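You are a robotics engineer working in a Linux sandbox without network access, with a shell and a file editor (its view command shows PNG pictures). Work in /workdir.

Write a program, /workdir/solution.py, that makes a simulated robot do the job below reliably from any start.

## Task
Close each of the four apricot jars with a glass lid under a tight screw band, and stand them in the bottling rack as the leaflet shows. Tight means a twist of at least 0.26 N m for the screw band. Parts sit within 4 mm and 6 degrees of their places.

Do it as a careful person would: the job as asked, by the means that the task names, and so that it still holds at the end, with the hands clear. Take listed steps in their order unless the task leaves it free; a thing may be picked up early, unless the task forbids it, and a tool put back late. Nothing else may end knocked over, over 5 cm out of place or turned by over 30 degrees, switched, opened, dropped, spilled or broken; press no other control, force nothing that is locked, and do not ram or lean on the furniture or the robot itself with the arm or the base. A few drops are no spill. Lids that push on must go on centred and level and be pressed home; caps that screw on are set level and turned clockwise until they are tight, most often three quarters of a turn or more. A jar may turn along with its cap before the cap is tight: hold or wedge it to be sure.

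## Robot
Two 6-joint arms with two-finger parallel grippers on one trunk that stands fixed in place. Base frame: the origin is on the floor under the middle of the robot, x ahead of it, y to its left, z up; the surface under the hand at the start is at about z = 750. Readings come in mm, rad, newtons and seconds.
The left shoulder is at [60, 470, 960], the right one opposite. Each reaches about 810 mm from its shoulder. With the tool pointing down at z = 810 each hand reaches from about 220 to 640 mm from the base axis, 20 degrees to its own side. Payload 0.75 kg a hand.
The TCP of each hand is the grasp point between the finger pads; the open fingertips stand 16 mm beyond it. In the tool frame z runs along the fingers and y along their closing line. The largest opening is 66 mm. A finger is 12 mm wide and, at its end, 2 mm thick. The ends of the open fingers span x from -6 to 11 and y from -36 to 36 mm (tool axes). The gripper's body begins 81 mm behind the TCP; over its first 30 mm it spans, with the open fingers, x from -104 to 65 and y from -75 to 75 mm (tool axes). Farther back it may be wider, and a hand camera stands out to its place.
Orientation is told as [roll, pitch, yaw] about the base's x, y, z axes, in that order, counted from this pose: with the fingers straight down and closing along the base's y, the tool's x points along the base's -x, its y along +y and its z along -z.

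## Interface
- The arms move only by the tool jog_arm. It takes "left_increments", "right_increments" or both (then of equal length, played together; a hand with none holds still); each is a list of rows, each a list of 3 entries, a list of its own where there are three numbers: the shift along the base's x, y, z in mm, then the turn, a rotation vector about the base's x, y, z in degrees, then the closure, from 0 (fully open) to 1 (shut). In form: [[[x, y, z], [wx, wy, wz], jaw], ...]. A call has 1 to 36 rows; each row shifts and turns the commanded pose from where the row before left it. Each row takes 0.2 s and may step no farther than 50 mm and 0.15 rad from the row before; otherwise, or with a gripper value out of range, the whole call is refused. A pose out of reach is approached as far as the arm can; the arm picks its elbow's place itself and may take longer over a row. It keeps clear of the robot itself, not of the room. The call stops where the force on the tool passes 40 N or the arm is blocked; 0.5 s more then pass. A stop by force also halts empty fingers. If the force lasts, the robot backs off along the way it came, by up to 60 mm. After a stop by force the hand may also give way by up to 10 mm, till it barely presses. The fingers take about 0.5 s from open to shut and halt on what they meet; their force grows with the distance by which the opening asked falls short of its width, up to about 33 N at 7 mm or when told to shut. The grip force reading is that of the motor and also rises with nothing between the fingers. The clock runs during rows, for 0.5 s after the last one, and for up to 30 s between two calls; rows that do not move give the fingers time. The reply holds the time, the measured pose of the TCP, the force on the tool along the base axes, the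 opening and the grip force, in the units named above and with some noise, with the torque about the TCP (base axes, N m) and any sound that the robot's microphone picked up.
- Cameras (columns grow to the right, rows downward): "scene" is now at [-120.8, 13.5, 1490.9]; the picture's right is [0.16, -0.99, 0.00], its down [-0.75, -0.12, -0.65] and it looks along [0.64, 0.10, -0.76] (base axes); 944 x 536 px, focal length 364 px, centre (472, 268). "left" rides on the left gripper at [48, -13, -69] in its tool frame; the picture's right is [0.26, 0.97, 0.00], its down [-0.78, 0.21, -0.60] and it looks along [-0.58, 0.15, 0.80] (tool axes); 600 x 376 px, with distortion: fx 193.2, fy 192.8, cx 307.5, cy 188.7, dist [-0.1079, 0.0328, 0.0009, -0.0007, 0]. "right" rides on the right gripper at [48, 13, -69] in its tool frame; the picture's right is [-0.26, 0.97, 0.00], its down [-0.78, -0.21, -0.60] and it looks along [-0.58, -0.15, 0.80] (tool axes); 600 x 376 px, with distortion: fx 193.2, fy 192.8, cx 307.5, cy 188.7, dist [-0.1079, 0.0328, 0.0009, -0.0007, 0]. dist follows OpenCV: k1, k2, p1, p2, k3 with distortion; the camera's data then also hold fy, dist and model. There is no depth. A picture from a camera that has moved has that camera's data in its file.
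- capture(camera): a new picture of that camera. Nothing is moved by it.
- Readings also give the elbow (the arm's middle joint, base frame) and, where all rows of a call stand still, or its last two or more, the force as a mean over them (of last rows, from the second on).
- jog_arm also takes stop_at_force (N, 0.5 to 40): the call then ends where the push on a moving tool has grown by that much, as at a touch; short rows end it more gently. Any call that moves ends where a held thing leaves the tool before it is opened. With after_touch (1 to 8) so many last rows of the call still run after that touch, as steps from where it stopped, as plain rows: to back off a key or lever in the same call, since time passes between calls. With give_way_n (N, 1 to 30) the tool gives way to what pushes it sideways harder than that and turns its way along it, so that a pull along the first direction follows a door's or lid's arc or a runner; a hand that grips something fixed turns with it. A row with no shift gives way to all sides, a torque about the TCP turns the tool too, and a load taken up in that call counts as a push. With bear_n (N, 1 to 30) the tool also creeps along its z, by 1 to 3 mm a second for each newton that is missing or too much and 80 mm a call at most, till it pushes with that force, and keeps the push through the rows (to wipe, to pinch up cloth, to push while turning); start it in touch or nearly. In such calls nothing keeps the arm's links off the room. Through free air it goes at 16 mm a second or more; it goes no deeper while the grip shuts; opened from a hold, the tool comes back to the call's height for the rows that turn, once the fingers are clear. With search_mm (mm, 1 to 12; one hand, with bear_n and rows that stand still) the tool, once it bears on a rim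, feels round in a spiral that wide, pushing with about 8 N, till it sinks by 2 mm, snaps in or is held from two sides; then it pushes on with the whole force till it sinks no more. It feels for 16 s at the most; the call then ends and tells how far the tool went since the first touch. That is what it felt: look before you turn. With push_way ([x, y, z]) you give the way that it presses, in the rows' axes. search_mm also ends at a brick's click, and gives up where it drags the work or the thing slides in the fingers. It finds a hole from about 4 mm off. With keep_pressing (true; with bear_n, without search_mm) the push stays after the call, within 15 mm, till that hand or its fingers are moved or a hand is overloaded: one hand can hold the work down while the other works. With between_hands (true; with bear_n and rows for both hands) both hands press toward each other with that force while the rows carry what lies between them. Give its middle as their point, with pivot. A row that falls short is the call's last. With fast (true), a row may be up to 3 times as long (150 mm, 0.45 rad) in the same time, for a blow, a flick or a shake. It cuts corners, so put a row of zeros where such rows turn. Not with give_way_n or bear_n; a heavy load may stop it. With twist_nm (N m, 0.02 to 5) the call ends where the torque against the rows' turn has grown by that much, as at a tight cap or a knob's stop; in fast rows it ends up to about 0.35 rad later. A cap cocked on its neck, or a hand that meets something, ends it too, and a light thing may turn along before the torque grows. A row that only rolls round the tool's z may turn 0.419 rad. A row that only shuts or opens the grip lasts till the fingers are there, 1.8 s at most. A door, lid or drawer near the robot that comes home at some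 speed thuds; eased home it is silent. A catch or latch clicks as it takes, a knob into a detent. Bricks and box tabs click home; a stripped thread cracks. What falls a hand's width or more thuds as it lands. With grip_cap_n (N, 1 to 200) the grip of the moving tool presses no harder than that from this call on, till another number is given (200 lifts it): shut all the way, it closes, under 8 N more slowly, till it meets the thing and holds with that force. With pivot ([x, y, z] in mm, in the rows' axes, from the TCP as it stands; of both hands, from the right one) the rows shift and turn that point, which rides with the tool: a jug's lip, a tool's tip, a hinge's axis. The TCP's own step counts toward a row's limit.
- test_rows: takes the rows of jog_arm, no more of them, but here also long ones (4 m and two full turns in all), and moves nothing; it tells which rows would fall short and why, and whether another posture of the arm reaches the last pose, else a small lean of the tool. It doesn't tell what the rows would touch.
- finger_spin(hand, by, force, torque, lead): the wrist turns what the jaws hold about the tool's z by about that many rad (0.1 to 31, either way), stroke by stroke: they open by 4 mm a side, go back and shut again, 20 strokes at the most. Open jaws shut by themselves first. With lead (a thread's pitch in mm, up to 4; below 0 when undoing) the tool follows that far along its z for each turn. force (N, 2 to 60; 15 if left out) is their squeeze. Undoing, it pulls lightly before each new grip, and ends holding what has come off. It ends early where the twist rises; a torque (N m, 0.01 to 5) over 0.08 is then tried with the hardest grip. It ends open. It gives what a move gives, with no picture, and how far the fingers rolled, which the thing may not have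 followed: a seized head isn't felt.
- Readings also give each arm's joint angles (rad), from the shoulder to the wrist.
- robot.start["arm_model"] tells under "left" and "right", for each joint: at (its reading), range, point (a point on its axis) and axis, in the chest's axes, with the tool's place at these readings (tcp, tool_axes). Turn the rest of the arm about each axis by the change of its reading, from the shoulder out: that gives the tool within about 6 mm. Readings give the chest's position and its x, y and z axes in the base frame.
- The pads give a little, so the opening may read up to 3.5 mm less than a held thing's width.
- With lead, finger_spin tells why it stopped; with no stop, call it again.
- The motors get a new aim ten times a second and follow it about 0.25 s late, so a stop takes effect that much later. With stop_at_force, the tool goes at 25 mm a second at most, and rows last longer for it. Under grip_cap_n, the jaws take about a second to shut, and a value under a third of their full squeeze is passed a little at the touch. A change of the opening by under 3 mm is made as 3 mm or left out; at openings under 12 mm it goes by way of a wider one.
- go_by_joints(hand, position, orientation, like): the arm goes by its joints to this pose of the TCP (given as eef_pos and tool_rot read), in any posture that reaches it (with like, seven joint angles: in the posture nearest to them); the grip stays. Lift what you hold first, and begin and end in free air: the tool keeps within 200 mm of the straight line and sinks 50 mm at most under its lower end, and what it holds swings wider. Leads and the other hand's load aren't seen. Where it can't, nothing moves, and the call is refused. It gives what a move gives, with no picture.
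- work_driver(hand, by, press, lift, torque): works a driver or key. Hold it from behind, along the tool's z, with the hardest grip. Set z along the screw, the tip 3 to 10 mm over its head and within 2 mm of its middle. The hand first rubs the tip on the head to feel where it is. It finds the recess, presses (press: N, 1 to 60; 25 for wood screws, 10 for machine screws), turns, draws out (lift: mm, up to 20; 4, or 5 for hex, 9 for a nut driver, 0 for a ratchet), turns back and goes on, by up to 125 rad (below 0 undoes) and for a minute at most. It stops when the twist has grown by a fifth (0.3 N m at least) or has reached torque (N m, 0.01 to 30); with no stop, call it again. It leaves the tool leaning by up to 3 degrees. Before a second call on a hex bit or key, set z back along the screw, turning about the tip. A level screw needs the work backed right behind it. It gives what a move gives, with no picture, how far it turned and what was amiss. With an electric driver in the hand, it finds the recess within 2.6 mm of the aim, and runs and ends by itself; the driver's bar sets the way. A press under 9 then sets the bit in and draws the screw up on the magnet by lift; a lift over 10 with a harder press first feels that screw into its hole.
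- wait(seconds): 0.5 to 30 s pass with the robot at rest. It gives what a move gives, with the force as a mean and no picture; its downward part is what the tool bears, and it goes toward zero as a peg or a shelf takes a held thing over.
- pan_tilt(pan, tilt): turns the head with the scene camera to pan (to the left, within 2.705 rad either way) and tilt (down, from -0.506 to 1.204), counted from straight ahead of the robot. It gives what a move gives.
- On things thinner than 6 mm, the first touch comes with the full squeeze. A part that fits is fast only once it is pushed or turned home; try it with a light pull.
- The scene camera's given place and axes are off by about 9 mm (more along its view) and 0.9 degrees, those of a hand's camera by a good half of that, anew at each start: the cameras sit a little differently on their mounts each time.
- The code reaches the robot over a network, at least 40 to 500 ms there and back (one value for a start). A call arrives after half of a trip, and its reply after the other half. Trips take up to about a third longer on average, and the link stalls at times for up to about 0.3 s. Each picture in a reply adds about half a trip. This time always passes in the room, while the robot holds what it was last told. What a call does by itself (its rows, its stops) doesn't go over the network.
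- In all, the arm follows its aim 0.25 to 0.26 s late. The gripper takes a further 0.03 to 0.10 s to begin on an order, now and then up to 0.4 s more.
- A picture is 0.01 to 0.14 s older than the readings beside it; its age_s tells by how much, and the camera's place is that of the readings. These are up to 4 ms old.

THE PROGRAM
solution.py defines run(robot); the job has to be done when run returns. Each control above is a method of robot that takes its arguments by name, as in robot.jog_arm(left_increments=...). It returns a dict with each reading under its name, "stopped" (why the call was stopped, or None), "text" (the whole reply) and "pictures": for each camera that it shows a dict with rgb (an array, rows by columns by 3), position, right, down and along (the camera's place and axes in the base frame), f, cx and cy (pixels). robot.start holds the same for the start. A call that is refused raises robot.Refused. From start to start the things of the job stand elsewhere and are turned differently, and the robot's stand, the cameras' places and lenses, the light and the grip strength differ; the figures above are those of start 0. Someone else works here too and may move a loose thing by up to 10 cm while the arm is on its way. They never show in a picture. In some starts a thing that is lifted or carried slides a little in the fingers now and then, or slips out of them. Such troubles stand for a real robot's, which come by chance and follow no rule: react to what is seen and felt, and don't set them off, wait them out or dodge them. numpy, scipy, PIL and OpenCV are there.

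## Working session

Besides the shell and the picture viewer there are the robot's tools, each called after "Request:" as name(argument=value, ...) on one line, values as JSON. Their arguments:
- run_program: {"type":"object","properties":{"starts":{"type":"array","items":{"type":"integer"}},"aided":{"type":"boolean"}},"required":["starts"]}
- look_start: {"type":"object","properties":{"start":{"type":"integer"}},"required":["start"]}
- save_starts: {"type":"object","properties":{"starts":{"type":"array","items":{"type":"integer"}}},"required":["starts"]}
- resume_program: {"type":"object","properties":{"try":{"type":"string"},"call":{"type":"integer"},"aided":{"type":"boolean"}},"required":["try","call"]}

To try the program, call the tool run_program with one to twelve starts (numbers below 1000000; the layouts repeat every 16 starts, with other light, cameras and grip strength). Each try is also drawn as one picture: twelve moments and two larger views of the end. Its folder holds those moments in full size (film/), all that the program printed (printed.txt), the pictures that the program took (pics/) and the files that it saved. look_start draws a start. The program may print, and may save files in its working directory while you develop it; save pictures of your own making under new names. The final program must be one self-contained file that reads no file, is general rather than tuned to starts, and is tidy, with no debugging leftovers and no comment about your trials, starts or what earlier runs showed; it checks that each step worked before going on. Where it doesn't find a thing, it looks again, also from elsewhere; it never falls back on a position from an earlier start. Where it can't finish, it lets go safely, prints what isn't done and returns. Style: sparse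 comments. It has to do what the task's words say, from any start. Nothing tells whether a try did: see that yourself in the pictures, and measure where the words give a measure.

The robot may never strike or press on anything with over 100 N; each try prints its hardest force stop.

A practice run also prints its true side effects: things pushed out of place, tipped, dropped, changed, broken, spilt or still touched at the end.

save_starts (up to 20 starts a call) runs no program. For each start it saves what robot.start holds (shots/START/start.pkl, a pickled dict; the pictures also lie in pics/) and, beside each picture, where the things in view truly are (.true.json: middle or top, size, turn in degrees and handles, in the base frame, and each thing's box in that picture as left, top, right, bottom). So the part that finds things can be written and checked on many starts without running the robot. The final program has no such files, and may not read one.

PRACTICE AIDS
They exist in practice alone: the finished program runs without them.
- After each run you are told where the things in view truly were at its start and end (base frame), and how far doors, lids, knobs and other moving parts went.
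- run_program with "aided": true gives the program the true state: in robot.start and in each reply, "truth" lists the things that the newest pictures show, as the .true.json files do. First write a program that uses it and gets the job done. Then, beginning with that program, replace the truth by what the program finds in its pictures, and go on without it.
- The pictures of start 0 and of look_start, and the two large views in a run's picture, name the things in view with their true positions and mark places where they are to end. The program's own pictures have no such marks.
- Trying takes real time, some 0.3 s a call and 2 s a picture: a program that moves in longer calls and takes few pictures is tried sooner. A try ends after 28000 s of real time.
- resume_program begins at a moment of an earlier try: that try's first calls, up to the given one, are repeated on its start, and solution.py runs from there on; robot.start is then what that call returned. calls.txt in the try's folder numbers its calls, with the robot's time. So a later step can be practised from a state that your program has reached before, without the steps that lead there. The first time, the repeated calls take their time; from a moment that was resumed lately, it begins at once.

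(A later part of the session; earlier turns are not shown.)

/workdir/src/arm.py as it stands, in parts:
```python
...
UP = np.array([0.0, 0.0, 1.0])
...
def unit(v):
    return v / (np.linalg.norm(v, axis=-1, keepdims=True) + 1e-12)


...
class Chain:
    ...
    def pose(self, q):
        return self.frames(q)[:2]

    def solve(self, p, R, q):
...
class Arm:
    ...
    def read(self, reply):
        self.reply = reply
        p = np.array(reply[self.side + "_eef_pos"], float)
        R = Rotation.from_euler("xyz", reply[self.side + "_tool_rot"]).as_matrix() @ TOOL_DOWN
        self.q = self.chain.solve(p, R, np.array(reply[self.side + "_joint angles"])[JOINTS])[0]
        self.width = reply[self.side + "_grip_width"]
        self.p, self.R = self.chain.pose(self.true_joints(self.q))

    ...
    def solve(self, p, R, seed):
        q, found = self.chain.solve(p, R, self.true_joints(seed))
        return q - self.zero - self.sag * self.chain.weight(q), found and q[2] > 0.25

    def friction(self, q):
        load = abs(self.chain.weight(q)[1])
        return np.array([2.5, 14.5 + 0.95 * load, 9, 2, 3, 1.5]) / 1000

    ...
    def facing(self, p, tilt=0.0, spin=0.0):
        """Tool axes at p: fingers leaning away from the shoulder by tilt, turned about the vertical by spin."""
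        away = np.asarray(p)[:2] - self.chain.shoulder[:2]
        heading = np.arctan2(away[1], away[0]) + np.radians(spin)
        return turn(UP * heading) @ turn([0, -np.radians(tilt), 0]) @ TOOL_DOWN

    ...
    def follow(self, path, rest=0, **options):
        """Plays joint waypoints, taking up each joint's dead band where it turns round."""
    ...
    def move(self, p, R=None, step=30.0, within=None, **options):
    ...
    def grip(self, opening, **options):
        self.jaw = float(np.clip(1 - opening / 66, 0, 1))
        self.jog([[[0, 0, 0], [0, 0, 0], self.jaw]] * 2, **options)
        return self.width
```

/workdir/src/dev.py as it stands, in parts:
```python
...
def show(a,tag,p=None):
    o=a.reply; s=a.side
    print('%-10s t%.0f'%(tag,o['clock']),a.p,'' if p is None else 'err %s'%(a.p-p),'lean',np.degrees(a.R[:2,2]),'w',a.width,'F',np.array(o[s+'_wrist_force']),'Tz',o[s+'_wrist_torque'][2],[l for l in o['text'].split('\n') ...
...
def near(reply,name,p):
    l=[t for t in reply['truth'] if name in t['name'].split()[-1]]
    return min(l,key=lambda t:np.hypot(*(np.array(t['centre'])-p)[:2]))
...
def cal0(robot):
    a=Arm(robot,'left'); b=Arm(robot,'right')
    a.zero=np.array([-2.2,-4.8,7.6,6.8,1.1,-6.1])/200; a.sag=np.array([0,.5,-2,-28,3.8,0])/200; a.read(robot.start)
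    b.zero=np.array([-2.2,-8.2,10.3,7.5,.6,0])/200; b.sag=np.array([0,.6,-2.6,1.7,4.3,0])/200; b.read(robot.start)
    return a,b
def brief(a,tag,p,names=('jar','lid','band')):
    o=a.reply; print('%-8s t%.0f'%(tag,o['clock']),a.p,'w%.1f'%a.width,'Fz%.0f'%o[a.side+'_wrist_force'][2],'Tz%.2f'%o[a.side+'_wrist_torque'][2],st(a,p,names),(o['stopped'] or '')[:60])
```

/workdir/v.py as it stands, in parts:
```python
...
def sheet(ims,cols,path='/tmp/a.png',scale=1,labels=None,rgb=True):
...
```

View /tmp/a.png

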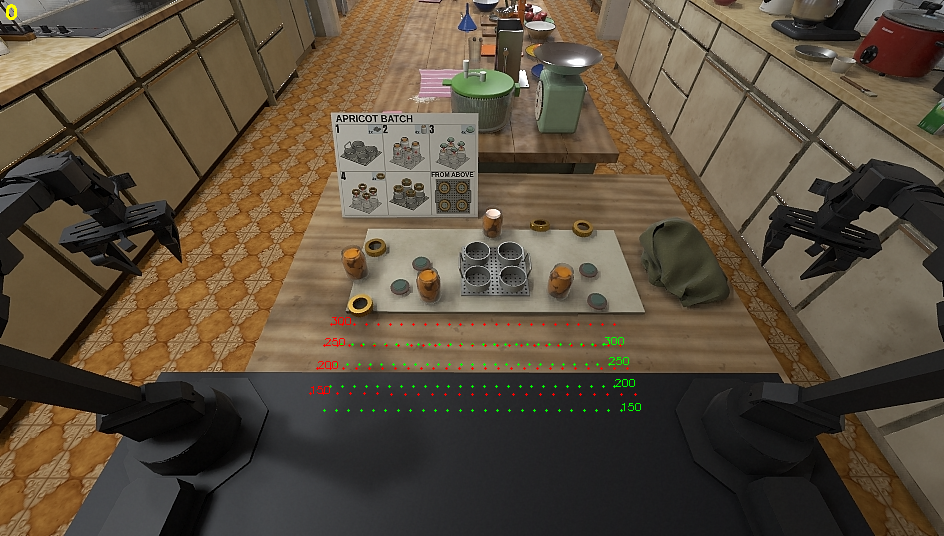

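View /tmp/b.png

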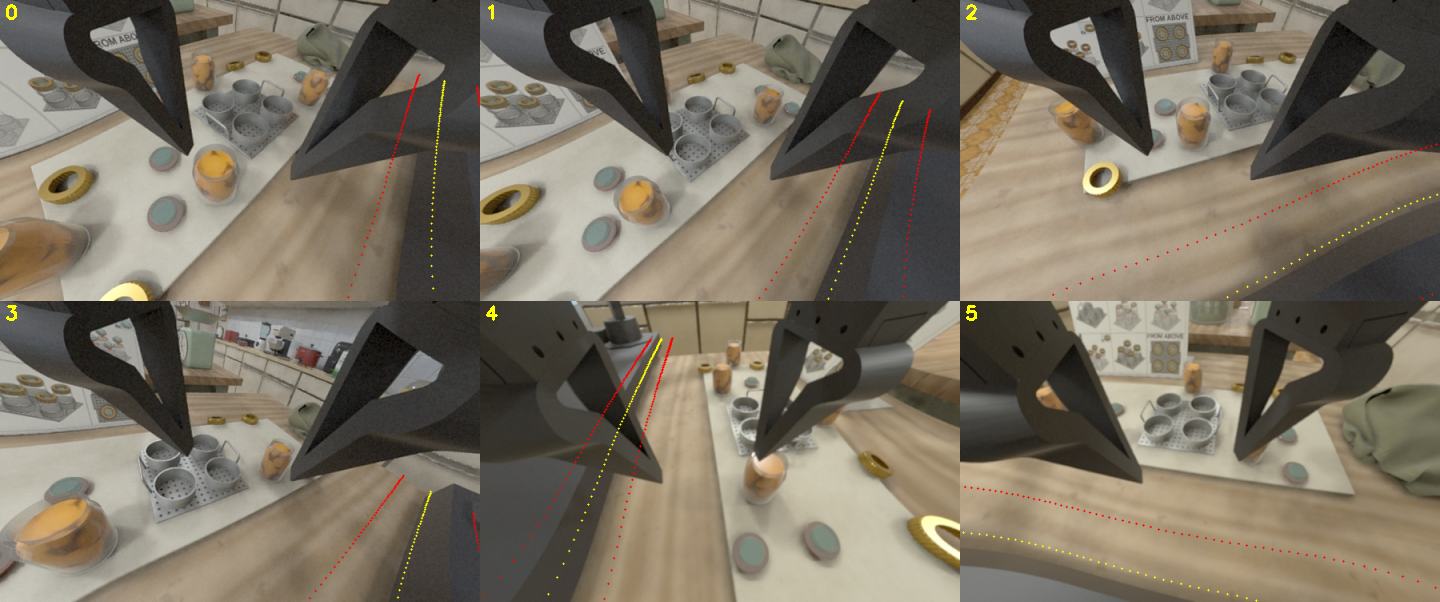

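```bash
cd /workdir; ls; ls runs; cat src/arm.py; cat src/dev.py
```

```text
base.py
geo.py
kin.py
mont.py
old
ortho.py
p5.py
p6.py
pics
pnp.py
runs
shots
solution.py
src
start0
tab.py
v.py
002_start1
003_start0
004_start0
005_start0
005_start9
007_start0
007_start9
008_start0
009_start0
010_start0
import numpy as np
import cv2
from scipy.spatial.transform import Rotation

UP = np.array([0.0, 0.0, 1.0])
TOOL_DOWN = np.diag([-1.0, 1.0, -1.0])
JOINTS = [0, 1, 3, 4, 5, 6]


def turn(vector):
    return cv2.Rodrigues(np.asarray(vector, float))[0]


def turn_of(matrix):
    return Rotation.from_matrix(matrix).as_rotvec()


def unit(v):
    return v / (np.linalg.norm(v, axis=-1, keepdims=True) + 1e-12)


def cross(a, b):
    return a[..., [1, 2, 0]] * b[..., [2, 0, 1]] - a[..., [2, 0, 1]] * b[..., [1, 2, 0]]


class Chain:
    """Kinematics of one arm."""

    def __init__(self, model, chest):
        self.at = np.array(model["at"])[JOINTS]
        self.low, self.high = np.array(model["range"])[JOINTS].T
        self.points = np.array(model["point"])[JOINTS] + chest
        self.axes = unit(np.array(model["axis"])[JOINTS])
        self.tcp = np.array(model["tcp"]) + chest
        self.tool = Rotation.from_matrix(np.array(model["tool_axes"]).T).as_matrix()
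        self.shoulder = self.points[1]

    def frames(self, q):
        R, t = np.eye(3), np.zeros(3)
        points, axes = np.empty((6, 3)), np.empty((6, 3))
        for i, point in enumerate(self.points):
            points[i], axes[i] = R @ point + t, R @ self.axes[i]
            R = R @ turn(self.axes[i] * (q[i] - self.at[i]))
            t = points[i] - R @ point
        return R @ self.tcp + t, R @ self.tool, points, axes

    def pose(self, q):
        return self.frames(q)[:2]

    def solve(self, p, R, q):
        for _ in range(40):
            p1, R1, points, axes = self.frames(q)
            miss = np.r_[p - p1, 200 * turn_of(R @ R1.T)]
            if np.abs(miss).max() < 0.02:
                break
            J = np.vstack([cross(axes, p1 - points).T, 200 * axes.T])
            step = np.linalg.solve(J.T @ J + 4 * np.eye(6), J.T @ miss)
            q = np.clip(q + step * min(1, 0.3 / np.abs(step).max()), self.low + 0.03, self.high - 0.03)
        return q, np.abs(miss).max() < 0.5

    def weight(self, q):
        """Rough gravity torque on each joint, N m."""
        p, R, points, axes = self.frames(q)
        moment = np.zeros((6, 3))
        for last, mass, middle in ((1, 0.8, (points[1] + points[2]) / 2), (2, 1.0, (points[2] + points[4]) / 2),
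                                   (4, 0.9, (points[4] + p) / 2 - 20 * R[:, 2])):
            moment[:last + 1] += mass * cross(middle - points[:last + 1], -UP)
        return 0.00981 * (moment * axes).sum(1)


class Arm:
    """One arm, steered by the true pose of its tool against the friction of its joints."""

    def __init__(self, robot, side):
        self.robot, self.side = robot, side
        self.sign = 1 if side == "left" else -1
        self.chain = Chain(robot.start["arm_model"][side], np.array(robot.start["chest position"]))
        self.zero, self.sag = np.zeros(6), np.zeros(6)
        self.slack = np.zeros(6)
        self.jaw = 0.0
        self.read(robot.start)

    def read(self, reply):
        self.reply = reply
        p = np.array(reply[self.side + "_eef_pos"], float)
        R = Rotation.from_euler("xyz", reply[self.side + "_tool_rot"]).as_matrix() @ TOOL_DOWN
        self.q = self.chain.solve(p, R, np.array(reply[self.side + "_joint angles"])[JOINTS])[0]
        self.width = reply[self.side + "_grip_width"]
        self.p, self.R = self.chain.pose(self.true_joints(self.q))

    def true_joints(self, q):
        return q + self.zero + self.sag * self.chain.weight(q)

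    def solve(self, p, R, seed):
        q, found = self.chain.solve(p, R, self.true_joints(seed))
        return q - self.zero - self.sag * self.chain.weight(q), found and q[2] > 0.25

    def friction(self, q):
        load = abs(self.chain.weight(q)[1])
        return np.array([2.5, 14.5 + 0.95 * load, 9, 2, 3, 1.5]) / 1000

    def aim_of(self, q, slack):
        return self.chain.pose(q + slack - self.chain.weight(q) * [0, 0.0033, 0.0013, 0, 0.005, 0])

    def facing(self, p, tilt=0.0, spin=0.0):
        """Tool axes at p: fingers leaning away from the shoulder by tilt, turned about the vertical by spin."""
        away = np.asarray(p)[:2] - self.chain.shoulder[:2]
        heading = np.arctan2(away[1], away[0]) + np.radians(spin)
        return turn(UP * heading) @ turn([0, -np.radians(tilt), 0]) @ TOOL_DOWN

    def jog(self, rows, **options):
        self.read(self.robot.jog_arm(**{self.side + "_increments": rows}, **options))
        return self.reply["stopped"]

    def follow(self, path, rest=0, **options):
        """Plays joint waypoints, taking up each joint's dead band where it turns round."""
        while path:
            q, slack, rows = self.q, self.slack, []
            p, R = self.aim_of(q, slack)
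            while path and len(rows) < 30:
                goal = path.pop(0)
                slack = np.where(np.abs(goal - q) > 0.0008, np.sign(goal - q) * self.friction(goal), slack)
                p1, R1 = self.aim_of(goal, slack)
                shift, spin = p1 - p, turn_of(R1 @ R.T)
                n = int(max(np.linalg.norm(shift) / 49, np.linalg.norm(spin) / 0.147)) + 1
                rows += [[(shift / n).tolist(), np.degrees(spin / n).tolist(), self.jaw]] * n
                q, p, R = goal, p1, R1
            rows += [[[0, 0, 0], [0, 0, 0], self.jaw]] * (0 if path else rest)
            if self.jog(rows, **options):
                self.forget_aim()
                return False
            band = self.friction(self.q)
            self.slack = np.clip(slack + q - self.q, -band, band)
        return True

    def forget_aim(self):
        band = self.friction(self.q)
        self.slack = np.clip(self.chain.weight(self.q) * [0, 0.0033, 0.0013, 0, 0.005, 0], -band, band)

    def line(self, p, R, step=30.0):
        """Joint waypoints of a straight move that slows toward its end."""
        shift, spin = p - self.p, turn_of(R @ self.R.T)
        n = int(max(np.linalg.norm(shift) / step, np.linalg.norm(spin) / 0.12)) + 1
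        parts = list(np.arange(1, n) / n) + ([1 - 0.35 / n, 1 - 0.08 / n] if n > 1 else []) + [1]
        q, path = self.q, []
        for s in parts:
            q, found = self.solve(self.p + s * shift, turn(s * spin) @ self.R, q)
            if not found:
                return None
            path.append(q)
        return path

    def move(self, p, R=None, step=30.0, within=None, **options):
        p, R = np.asarray(p, float), self.R if R is None else R
        for _ in range(1 if within is None else 6):
            path = self.line(p, R, step)
            if path is None or not self.follow(path, **options):
                return False
            miss = p - self.p
            if within is None or (np.hypot(*miss[:2]) < within and abs(miss[2]) < 2.5 * within):
                break
        return True

    def grip(self, opening, **options):
        self.jaw = float(np.clip(1 - opening / 66, 0, 1))
        self.jog([[[0, 0, 0], [0, 0, 0], self.jaw]] * 2, **options)
        return self.width
import pickle
np.set_printoptions(suppress=True,precision=1,linewidth=200)
def show(a,tag,p=None):
    o=a.reply; s=a.side
    print('%-10s t%.0f'%(tag,o['clock']),a.p,'' if p is None else 'err %s'%(a.p-p),'lean',np.degrees(a.R[:2,2]),'w',a.width,'F',np.array(o[s+'_wrist_force']),'Tz',o[s+'_wrist_torque'][2],[l for l in o['text'].split('\n') if not any(l.startswith(k) for k in ('clock','left_','right_','chest','head','left joints','right joints'))])
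def tru(robot,near,cam='scene'):
    o=robot.capture(camera=cam)
    print('    truth:',[(t['name'][:7],t['centre'],t.get('yaw'),t.get('tilt')) for t in o['truth'] if np.hypot(*(np.array(t['centre'])-near)[:2])<45 and 'bottl' not in t['name']])
def near(reply,name,p):
    l=[t for t in reply['truth'] if name in t['name'].split()[-1]]
    return min(l,key=lambda t:np.hypot(*(np.array(t['centre'])-p)[:2]))
def st(a,p,names=('jar','lid','band')):
    out=''
    for n in names:
        t=near(a.reply,n,p); out+=' %s(%d,%d,%d y%d t%d)'%(n,*t['centre'],t['yaw'],t['tilt'])
    return out
def cal0(robot):
    a=Arm(robot,'left'); b=Arm(robot,'right')
    a.zero=np.array([-2.2,-4.8,7.6,6.8,1.1,-6.1])/200; a.sag=np.array([0,.5,-2,-28,3.8,0])/200; a.read(robot.start)
    b.zero=np.array([-2.2,-8.2,10.3,7.5,.6,0])/200; b.sag=np.array([0,.6,-2.6,1.7,4.3,0])/200; b.read(robot.start)
    return a,b
def brief(a,tag,p,names=('jar','lid','band')):
    o=a.reply; print('%-8s t%.0f'%(tag,o['clock']),a.p,'w%.1f'%a.width,'Fz%.0f'%o[a.side+'_wrist_force'][2],'Tz%.2f'%o[a.side+'_wrist_torque'][2],st(a,p,names),(o['stopped'] or '')[:60])
```

```bash
cd /workdir; cat geo.py; cat pnp.py; cat kin.py; cat v.py; cat tab.py; cat p6.py; head -5 runs/010_start0/printed.txt
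```

```text
import numpy as np, cv2
from base import *
class Cam:
    def __init__(s,pic):
        s.rgb=pic['rgb']; s.p=np.array(pic['position'],float)
        s.R=Rot.from_matrix(np.array([pic['right'],pic['down'],pic['along']]).T).as_matrix()
        s.f=np.array([pic['f'],pic.get('fy',pic['f'])]); s.c=np.array([pic['cx'],pic['cy']]); s.k=np.array(pic.get('dist',[0]*5),float)
    def pix(s,X):
        z=np.maximum(X[...,2],1e-3); x=np.clip(X[...,0]/z,-3,3); y=np.clip(X[...,1]/z,-3,3); r=x*x+y*y; k=s.k
        g=1+k[0]*r+k[1]*r*r
        return np.stack([x*g+2*k[2]*x*y+k[3]*(r+2*x*x),y*g+k[2]*(r+2*y*y)+2*k[3]*x*y],-1)*s.f+s.c
    def proj(s,P): return s.pix((np.asarray(P,float)-s.p)@s.R)
    def local(s,uv):
        K=np.array([[s.f[0],0,s.c[0]],[0,s.f[1],s.c[1]],[0,0,1]])
        uv=np.asarray(uv,float)
        x=cv2.undistortPointsIter(uv.reshape(-1,1,2),K,s.k,None,None,(3,30,1e-6)).reshape(uv.shape)
        return np.concatenate([x,np.ones_like(x[...,:1])],-1)
    def ray(s,uv): return s.local(uv)@s.R.T
    def hit(s,uv,z):
        d=s.ray(uv); return s.p+d*((z-s.p[2])/d[...,2:])
def circ(c,r,n=48):
    a=np.linspace(0,2*np.pi,n,endpoint=False); return np.array(c)+r*np.stack([np.cos(a),np.sin(a),0*a],1)
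def draw(im,cam,P,col=(0,255,0),k=1):
    for u in cam.proj(P):
        if 0<=u[0]<cam.rgb.shape[1] and 0<=u[1]<cam.rgb.shape[0]: cv2.circle(im,(int((u[0]+.5)*k),int((u[1]+.5)*k)),1,col,-1)
def model(truth):
    out=[]
    for t in truth:
        c=np.array(t['centre'])
        if t['name']=='screw band' and not t['tilt']: out+=[circ(c+[0,0,9],28),circ(c+[0,0,9],17)]
        if t['name']=='glass jar lid' and not t['tilt']: out+=[circ(c+[0,0,10],15),circ(c+[0,0,-2],24.5)]
        if 'preserve' in t['name']: out+=[circ(c+[0,0,42],24),circ(c+[0,0,-42],29)]
        if t['name']=='bottling rack': out+=[circ(c+[a,b,12],33) for a in(-41,41) for b in (-41,41)]
        if t['name']=='bottling board':
            K=c+np.array([[-150,-370,6],[-150,370,6],[150,370,6],[150,-370,6]])
            out+=[np.linspace(K[i-1],K[i],80) for i in range(4)]
    return np.vstack(out)
import pickle,sys
from geo import *
from v import sheet
def circT(c,r,n=32):
    a=np.linspace(0,2*np.pi,n,endpoint=False)
    return np.array(c)+r*np.stack([np.cos(a),np.sin(a),0*a],1),np.stack([-np.sin(a),np.cos(a),0*a],1)
def lineT(a,b,n): 
    return np.linspace(a,b,n),np.tile((b-a)/np.linalg.norm(b-a),(n,1))
G=dict(band_o=28,band_i=17,knob=15,cup=31.5,cupz=13,px=45,py=45)
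def curves(truth,G=G):
    out=[]
    for t in truth:
        c=np.array(t['centre'])
        if t['name']=='screw band' and not t['tilt']: out+=[circT(c+[0,0,9],G['band_o']),circT(c+[0,0,9],G['band_i'],20)]
        if t['name']=='glass jar lid' and not t['tilt']: out+=[circT(c+[0,0,9],G['knob'],20)]
        if t['name']=='bottling rack': out+=[circT(c+[a*G['px'],b*G['py'],G['cupz']],G['cup']) for a in(-1,1) for b in (-1,1)]+[lineT(c+np.array([a,b,-18.]),c+np.array([-b,a,-18.]),16) for a in(-88,88) for b in (-88,88)]
        if t['name']=='bottling board':
            K=c+np.array([[-150,-370,6],[-150,370,6],[150,370,6],[150,-370,6]])
            out+=[lineT(K[i-1],K[i],[40,100][i%2]) for i in range(4)]
    return np.vstack([o[0] for o in out]),np.vstack([o[1] for o in out])
def feat(rgb,s=1.0):
    l=np.log(cv2.GaussianBlur(rgb.astype(np.float32),(0,0),s)+8)
    return np.dstack([l.mean(2),2.5*(l[...,0]-l[...,2]),3*(l[...,0]-l[...,1])])
def moved(c,x):
    import copy; d=copy.copy(c); d.p=c.p+x[:3]; d.R=expm(x[3:]/200)@c.R; return d
def search(c,F,free,P,T,rng):
    u=c.proj(P); t=c.proj(P+T*0.2)-u; t/=np.linalg.norm(t,axis=1)[:,None]+1e-9; n=t[:,::-1]*[1,-1]
    L=(P-c.p)@c.R
    s=np.arange(-rng-1,rng+1.01,0.5)
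    g=(u[:,None]+s[None,:,None]*n[:,None]).astype(np.float32)
    prof=cv2.remap(F,g[...,0],g[...,1],1); ok=cv2.remap(free,g[...,0],g[...,1],0).min(1)>0
    ok&=(L[:,2]>20)&(np.hypot(L[:,0],L[:,1])<2.2*L[:,2])
    d=np.linalg.norm(prof[:,4:]-prof[:,:-4],axis=2); s=s[2:-2]
    k=(np.minimum(d,0.6+0.1*d)*np.exp(-0.5*(s/rng)**2)).argmax(1); ok&=(d[np.arange(len(k)),k]>0.08)&(k>0)&(k<len(s)-1)
    return u+s[k][:,None]*n,n,ok
def fit(c0,x,free,P,T,rngs=(10,8,6,5,4,3,3,2.5,2.5)):
    F=feat(c0.rgb); x=x.copy()
    for rng in rngs:
        v,n,ok=search(moved(c0,x),F,free,P,T,rng)
        f=lambda x:((moved(c0,x).proj(P[ok])-v[ok])*n[ok]).sum(1)
        for _ in range(3):
            r=f(x); J=np.stack([(f(x+e*.05)-r)/.05 for e in np.eye(6)],1); w=1/(1+(r/(rng/4))**2)
            H=(J.T*w)@J+1e-3*np.eye(6); x-=np.linalg.solve(H,(J.T*w)@r)
    return x,(np.abs(r)<1).mean(),(np.abs(r)<1).sum(),np.sqrt(np.diag(np.linalg.inv(H))),v[ok],n[ok],ok
def freemask(ims):
    m=np.percentile(np.array([cv2.GaussianBlur(i,(0,0),1).max(2) for i in ims]),80,axis=0)
    return cv2.erode((m>62).astype(np.uint8),np.ones((9,9),np.uint8))
if __name__=='__main__':
    run=sys.argv[1]; D=pickle.load(open(run+'/cal.pkl','rb')); d=D['data']; P,T=curves(D['start']['truth'])
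    rng=np.random.default_rng(0); ims=[]
    for side in ('left','right'):
        dd=[e for e in d if e['side']==side][:22]; free=freemask([e['pic']['rgb'] for e in dd])
        for e in dd:
            c=Cam(e['pic']); best=None
            for k in range(22):
                x0=np.r_[0,0,3,0,0,0]+rng.normal(0,5,6)*(k>0)
                if k>15: x0=best[0]+rng.normal(0,2.5,6)
                r=fit(c,x0,free,P,T,*([(4,3,3,2.5,2.5)],)[0][:k>15])
                if best is None or r[2]>best[2]: best=r
            e['fit']=best; e['free']=free; x=best[0]
            print(side,x[:3].round(1),np.degrees(x[3:]/200).round(1),'%.2f %d'%best[1:3],best[3].max().round(1))
    pickle.dump(D,open(run+'/cal2.pkl','wb'))
import pickle,sys
from pnp import *
from scipy.optimize import least_squares
np.set_printoptions(suppress=True,linewidth=200)
def grav(ch,q):
    p,R,P,A=ch.frames(q)
    M=[(1,(P[1]+P[2])/2,0.8),(2,(P[2]+P[4])/2,1.0),(4,(P[4]+p)/2-R[:,2]*20,0.9)]
    return np.array([sum(m*9.81*np.cross(c-P[j],[0,0,-1.])@A[j]/1000 for k,c,m in M if k>=j or (j==3 and k==4)) for j in range(6)])
def campose(ch,e,x,use):
    q=e['q']; p0,R0_=ch.fk(q); c=Cam(e['pic'])
    lp=(c.p-p0)@R0_; lR=R0_.T@c.R
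    dq=x[0:6]/200+use[0]*x[12:18]/200*grav(ch,q)+use[1]*x[18:24]/200*np.sign(q-e['qb'])+use[2]*x[24:30]/200*(q-ch.at)
    p,R=ch.fk(q+dq)
    p=p+R@(lp+x[6:9]); R=R@expm(x[9:12]/200)@lR
    E=expm(use[3]*x[33:36]/200)
    return ch.shoulder+E@(p-ch.shoulder)+use[3]*x[30:33],E@R
if __name__=='__main__':
  for run in ('runs/005_start0','runs/005_start9'):
    D=pickle.load(open(run+'/cal2.pkl','rb')); P,T=curves(D['start']['truth'])
    for side in ('left','right'):
        ch=Chain(D['start']['arm_model'][side],np.array(D['start']['chest position']))
        dd=[e for e in D['data'] if e['side']==side and 'fit' in e]
        for e in dd: e['c']=moved(Cam(e['pic']),e['fit'][0])
        for use in [(0,0,0,0),(1,0,0,0),(1,1,0,0),(1,0,1,0),(1,0,0,1),(1,1,1,1)]:
            def res(x):
                out=[]
                for e in dd:
                    p,R=campose(ch,e,x,use); out.append(np.r_[p-e['c'].p,200*logm(R@e['c'].R.T)])
                return np.r_[np.ravel(out),x*0.03]
            r=least_squares(res,np.zeros(36),loss='cauchy',f_scale=2); R=np.abs(r.fun[:-36].reshape(-1,6))
            print(run[-6:],side,use,'med',np.median(R,0).round(1))
            if use in((1,0,0,0),(1,1,1,1)): print('      ',' | '.join(' '.join('%.1f'%v for v in r.x[i:i+6]) for i in range(0,36 if use[1] else 18,6)))
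import cv2,numpy as np
def sheet(ims,cols,path='/tmp/a.png',scale=1,labels=None,rgb=True):
    out=[]
    for i,im in enumerate(ims):
        im=np.ascontiguousarray(im[...,::-1] if rgb else im)
        if scale!=1: im=cv2.resize(im,None,fx=scale,fy=scale,interpolation=cv2.INTER_CUBIC if scale>1 else cv2.INTER_AREA)
        else: im=im.copy()
        cv2.putText(im,str(labels[i] if labels is not None else i),(5,18),0,0.6,(0,255,255),2); out.append(im)
    while len(out)%cols: out.append(np.zeros_like(out[0]))
    cv2.imwrite(path,np.vstack([np.hstack(out[i:i+cols]) for i in range(0,len(out),cols)]))
import json,pickle,sys
for s in map(int,sys.argv[1:]):
    d=pickle.load(open(f'shots/{s}/start.pkl','rb'))
    th={}
    for c in ['scene','left','right']:
        for t in json.load(open(f'shots/{s}/pics/000_{c}.true.json'))['things']:
            th[(t['name'],tuple(t['centre']))]=t
    print('==',s,d['left_eef_pos'],d['right_eef_pos'],d['pictures']['scene']['position'],d['pictures']['scene']['f'],d['pictures']['left']['f'],d['text'].split('\n')[-1], d['arm_model']['left']['point'][1])
    by={}
    for k,t in sorted(th.items()):
        by.setdefault(k[0],[]).append(t)
    for n,l in by.items():
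        print('   ',n[:12], l[0].get('size'),' '.join('(%d,%d,%d%s%s)'%(*t['centre'],' T%d'%t['tilt'] if t.get('tilt') else '', ' y%d'%t['yaw'] if 'bottl' in n else '') for t in l))
def run(robot):
    print(list(robot.start.keys())[-4:])
    if 'arm_model' not in robot.start: robot.start['arm_model']=pickle.load(open('/workdir/shots/0/start.pkl','rb'))['arm_model']
    a,b=cal0(robot); J=np.array([420,106,846.]); a.jaw=1; a.slack=a.friction(a.q)*[0,1,0,0,0,0]
    brief(a,'start',J)
    a.grip(66); brief(a,'open',J)
    c=np.array(near(a.reply,'band',J)['centre'])
    a.move(c+[0.8,-0.5,2],a.facing(c,0,130),within=0.7); brief(a,'centre',J)
    a.grip(0); brief(a,'grip',J)
    def roll(deg,n=1,**k):
        z=Rotation.from_euler('xyz',a.reply['left_tool_rot']).as_matrix()@TOOL_DOWN[:,2]
        a.jog([[[0,0,0],(z*deg).tolist(),1]]*n+[[[0,0,0],[0,0,0],1]]*0,**k)
    for dz in (6,6,5): a.jog([[[0,0,-dz],[0,0,0],1]]); brief(a,'press',J)
    for k in range(1,15):
        roll(10,2); brief(a,'turn%d'%(20*k),J)
        if abs(a.reply['left_wrist_torque'][2])>0.55: break
    a.grip(66); brief(a,'open',J)
['head pan, tilt', 'truth', 'pictures', 'arm_model']
start    t119 [420.4 109.1 858.1] w55.7 Fz6 Tz0.04  jar(420,107,804 y-159 t1) lid(420,107,850 y-12 t1) band(420,106,850 y-9 t1) 
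open     t121 [420.6 109.3 858. ] w65.8 Fz-0 Tz-0.02  jar(419,107,804 y-159 t0) lid(419,108,850 y-12 t0) band(419,107,850 y-9 t0) 
centre   t127 [420.2 108.  852.3] w65.8 Fz1 Tz-0.02  jar(419,107,804 y-159 t0) lid(419,108,850 y-12 t0) band(419,107,850 y-9 t0) 
grip     t128 [419.8 107.6 852.4] w55.7 Fz2 Tz0.01  jar(420,107,804 y-159 t0) lid(421,107,850 y-13 t0) band(420,107,850 y-9 t0) 
```

View /workdir/start0/pics/000_scene.png

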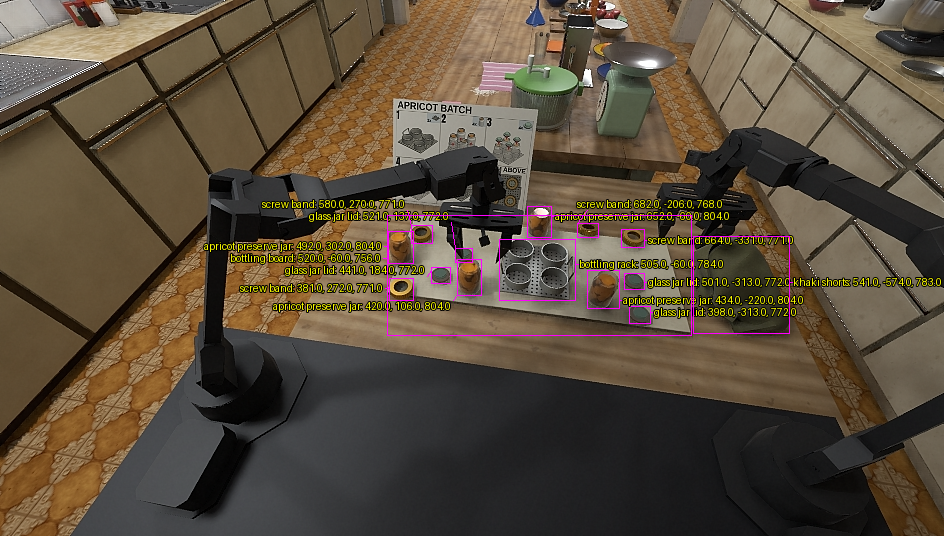

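```bash
cd /workdir; tail -n 4 runs/009_start0/calls.txt | cut -c1-200; sed -n 94,98p runs/009_start0/calls.txt | cut -c1-300; cat > p7.py <<'EOF'
def travel(a,goal):
    q=a.q; p0,R0=a.chain.pose(q); n=int(np.abs(goal-q).max()/0.07)+2
    return a.follow([q+(goal-q)*s for s in np.linspace(0,1,n)[1:]])
def extra(o): return [l[:200] for l in o['text'].split('\n') if not any(l.startswith(k) for k in ('clock','left_','right_','chest','head','left joints','right joints'))]
def run(robot):
    a,b=cal0(robot); J=np.array([420,106,846.]); a.jaw=1; a.slack=a.friction(a.q)*[0,1,0,0,0,0]
    brief(a,'start',J); print('b',b.p,np.degrees(b.q))
    c=np.array(near(a.reply,'jar',J)['centre'],float)
    H=np.array([c[0],c[1],762+55.]); R=b.facing(H,77,0); d=R[:,2].copy(); d[2]=0; d=unit(d)
    H=H-6*d
    P=H-70*d+UP*60
    q,ok=b.solve(P,R,np.array([1.0,0.3,1.5,0,-0.8,0])); print(ok,np.degrees(q))
    q0=b.q.copy(); q0[3]=0; q0[5]=0
    travel(b,q0); show(b,'flat')
    q1=q.copy(); q1[3]=0; q1[5]=0
    travel(b,q1); show(b,'mid',P); print(np.degrees(b.q))
    b.move(P,R); show(b,'pre',P); print(np.degrees(b.q))
    robot.capture(camera='right'); robot.capture(camera='scene')
    P=H-50*d+UP*8
    b.move(P,R,within=1); show(b,'pre2',P)
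    robot.capture(camera='right')
    b.move(H,R,step=12,within=1); show(b,'in',H); brief(b,'in',J)
    robot.capture(camera='right'); robot.capture(camera='left'); robot.capture(camera='scene')
    b.grip(0); show(b,'grip',H); brief(b,'grip',J)
    robot.capture(camera='right')
    a.read(b.reply)
    for deg in (20,-20):
        o=robot.test_rows(left_increments=[[[0,0,0],[0,0,deg/2],1]]*30)
        print(deg,o['text'][:900])
EOF
cat src/arm.py src/dev.py p7.py > solution.py
```

```text
110 143.6 s jog_arm
111 143.9 s capture
112 145.0 s jog_arm
113 145.2 s capture
94 117.0 s jog_arm
95 118.0 s jog_arm
96 118.9 s jog_arm
97 120.7 s jog_arm
98 122.5 s jog_arm
```

Request:
resume_program(try="009_start0", call=96, aided=true)

```text
start 0: the program ran to its end; ended at 137 s after 20 calls; force stops 0; side effects: ww bottling jar3 is still touched; ww bottling band3 is still touched; picture: runs/011_start0/film.png
truly, at the start (base frame, mm): apricot preserve jar middle [492.0, 302.0, 804.0], turned -167.0 degrees; glass jar lid middle [521.0, 137.0, 772.0], turned 156.0 degrees; apricot preserve jar middle [652.0, -60.0, 804.0], turned 72.0 degrees; glass jar lid middle [398.0, -313.0, 772.0], turned -3.0 degrees; apricot preserve jar middle [420.0, 106.0, 804.0], turned -159.0 degrees; glass jar lid middle [441.0, 184.0, 772.0], turned -3.0 degrees; apricot preserve jar middle [434.0, -220.0, 804.0], turned 111.0 degrees; glass jar lid middle [501.0, -313.0, 772.0], turned 86.0 degrees; screw band middle [580.0, 270.0, 771.0], turned -90.0 degrees; screw band middle [682.0, -206.0, 768.0], turned 56.0 degrees; screw band middle [381.0, 272.0, 771.0], turned -125.0 degrees; screw band middle [664.0, -331.0, 771.0], turned -120.0 degrees; bottling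 rack middle [505.0, -60.0, 784.0], turned -90.0 degrees; bottling board middle [520.0, -60.0, 756.0], turned -90.0 degrees; khaki shorts middle [541.0, -574.0, 783.0], its own corners (two of the hem, then the upper outer ends) [[551.0, -528.0, 751.0], [422.0, -537.0, 751.0], [423.0, -641.0, 756.0], [571.0, -667.0, 752.0]], the middle of its top edge [465.0, -594.0, 751.0], 18% lying open
truly, at the end (base frame, mm): apricot preserve jar middle [492.0, 302.0, 804.0], turned -167.0 degrees; glass jar lid middle [521.0, 137.0, 772.0], turned 156.0 degrees; apricot preserve jar middle [652.0, -60.0, 804.0], turned 72.0 degrees; glass jar lid middle [398.0, -313.0, 772.0], turned -3.0 degrees; apricot preserve jar middle [420.0, 105.0, 804.0], turned -157.0 degrees; glass jar lid middle [420.0, 105.0, 850.0], turned -10.0 degrees; apricot preserve jar middle [434.0, -220.0, 804.0], turned 111.0 degrees; glass jar lid middle [501.0, -313.0, 772.0], turned 86.0 degrees; screw band middle [580.0, 270.0, 771.0], turned -90.0 degrees; screw band middle [682.0, -206.0, 768.0], turned 56.0 degrees; screw band middle [421.0, 104.0, 850.0], turned -10.0 degrees; screw band middle [664.0, -331.0, 771.0], turned -120.0 degrees; bottling rack middle [505.0, -60.0, 784.0], turned -90.0 degrees; bottling board middle [520.0, -60.0, 756.0], turned -90.0 degrees; apricot batch leaflet middle [825.0, 192.0, 883.0], turned -89.0 degrees
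start    t119 [420.4 109.1 858.1] w55.7 Fz6 Tz0.04  jar(420,107,804 y-159 t1) lid(420,107,850 y-12 t1) band(420,106,850 y-9 t1) 
b [309.7 -21.3 887.4] [ 61.5  18.9 112.6  -2.1   5.    0.2]
True [ 58.7  38.3 105.1  -2.1 -41.1  -0.1]
flat       t120 [310.  -20.7 887.8]  lean [19.3 34.7] w 66.1 F [2.1 2.7 0.3] Tz 0.03 []
mid        t123 [383.2  38.  871.2] err [ 3.5 -4.6 -5.8] lean [30.7 46.4] w 66.1 F [-4.1 -5.1  4. ] Tz -0.01 []
[ 58.6  38.6 105.4   0.1 -41.    0.3]
pre        t124 [380.   41.4 874.9] err [ 0.2 -1.1 -2.1] lean [29.8 47.2] w 66.1 F [-0.9 -1.  -4.1] Tz -0.03 []
[ 58.7  38.5 105.3  -1.7 -41.4  -0.2]
pre2       t127 [389.9  59.9 825.6] err [-0.5  0.4  0.6] lean [29.2 47.6] w 66.1 F [-3.5 -5.1  4.9] Tz 0.01 []
in         t134 [418.1 101.6 817.3] err [ 1.3 -0.3  0.3] lean [29.8 47.2] w 66.1 F [ 3.  -1.4 -4.5] Tz -0.04 []
in       t134 [418.1 101.6 817.3] w66.1 Fz-4 Tz-0.04  jar(420,105,804 y-157 t1) lid(421,105,850 y-10 t1) band(421,105,850 y-9 t1) 
grip       t136 [422.   99.5 818.2] err [ 5.2 -2.4  1.2] lean [30.2 47. ] w 56.6 F [ 6.5  0.8 -1.2] Tz 0.0 []
grip     t136 [422.   99.5 818.2] w56.6 Fz-1 Tz0.00  jar(420,105,804 y-157 t0) lid(420,105,850 y-10 t0) band(421,104,850 y-10 t1) 
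20 left hand would fall short: row 5, 6, 7, 8, 9, 10, 11, 12, 13, 14, 15, 16, 17, 18, 19, 20, 21, 22, 23 (row 5: joint 6 at its end (1 is at the shoulder); short by 2.0 mm and 0.105 rad; another posture of the arm reaches the last pose)
-20 every row is in reach
```

```bash
cd /workdir; ls runs/011_start0/pics runs/011_start0/film | head -50; python3 -c "
from v import *
import glob
f=sorted(glob.glob('runs/011_start0/pics/*.png')); print(f)
h=[cv2.imread(x) for x in f if 'scene' not in x]; sheet(h[-6:],3,rgb=False)
s=[cv2.imread(x) for x in f if 'scene' in x]; cv2.imwrite('/tmp/b.png',cv2.resize(s[-1][100:400,300:700],None,fx=3,fy=3,interpolation=cv2.INTER_CUBIC))"
```

```text
runs/011_start0/film:
00_118s.png
01_118s.png
02_124s.png
03_124s.png
04_125s.png
05_125s.png
06_132s.png
07_132s.png
08_135s.png
09_135s.png
10_137s.png
11_137s.png

runs/011_start0/pics:
121_right.json
121_right.png
123_scene.json
123_scene.png
125_right.json
125_right.png
133_right.json
133_right.png
134_left.json
134_left.png
135_scene.json
135_scene.png
137_right.json
137_right.png
['runs/011_start0/pics/121_right.png', 'runs/011_start0/pics/123_scene.png', 'runs/011_start0/pics/125_right.png', 'runs/011_start0/pics/133_right.png', 'runs/011_start0/pics/134_left.png', 'runs/011_start0/pics/135_scene.png', 'runs/011_start0/pics/137_right.png']
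```

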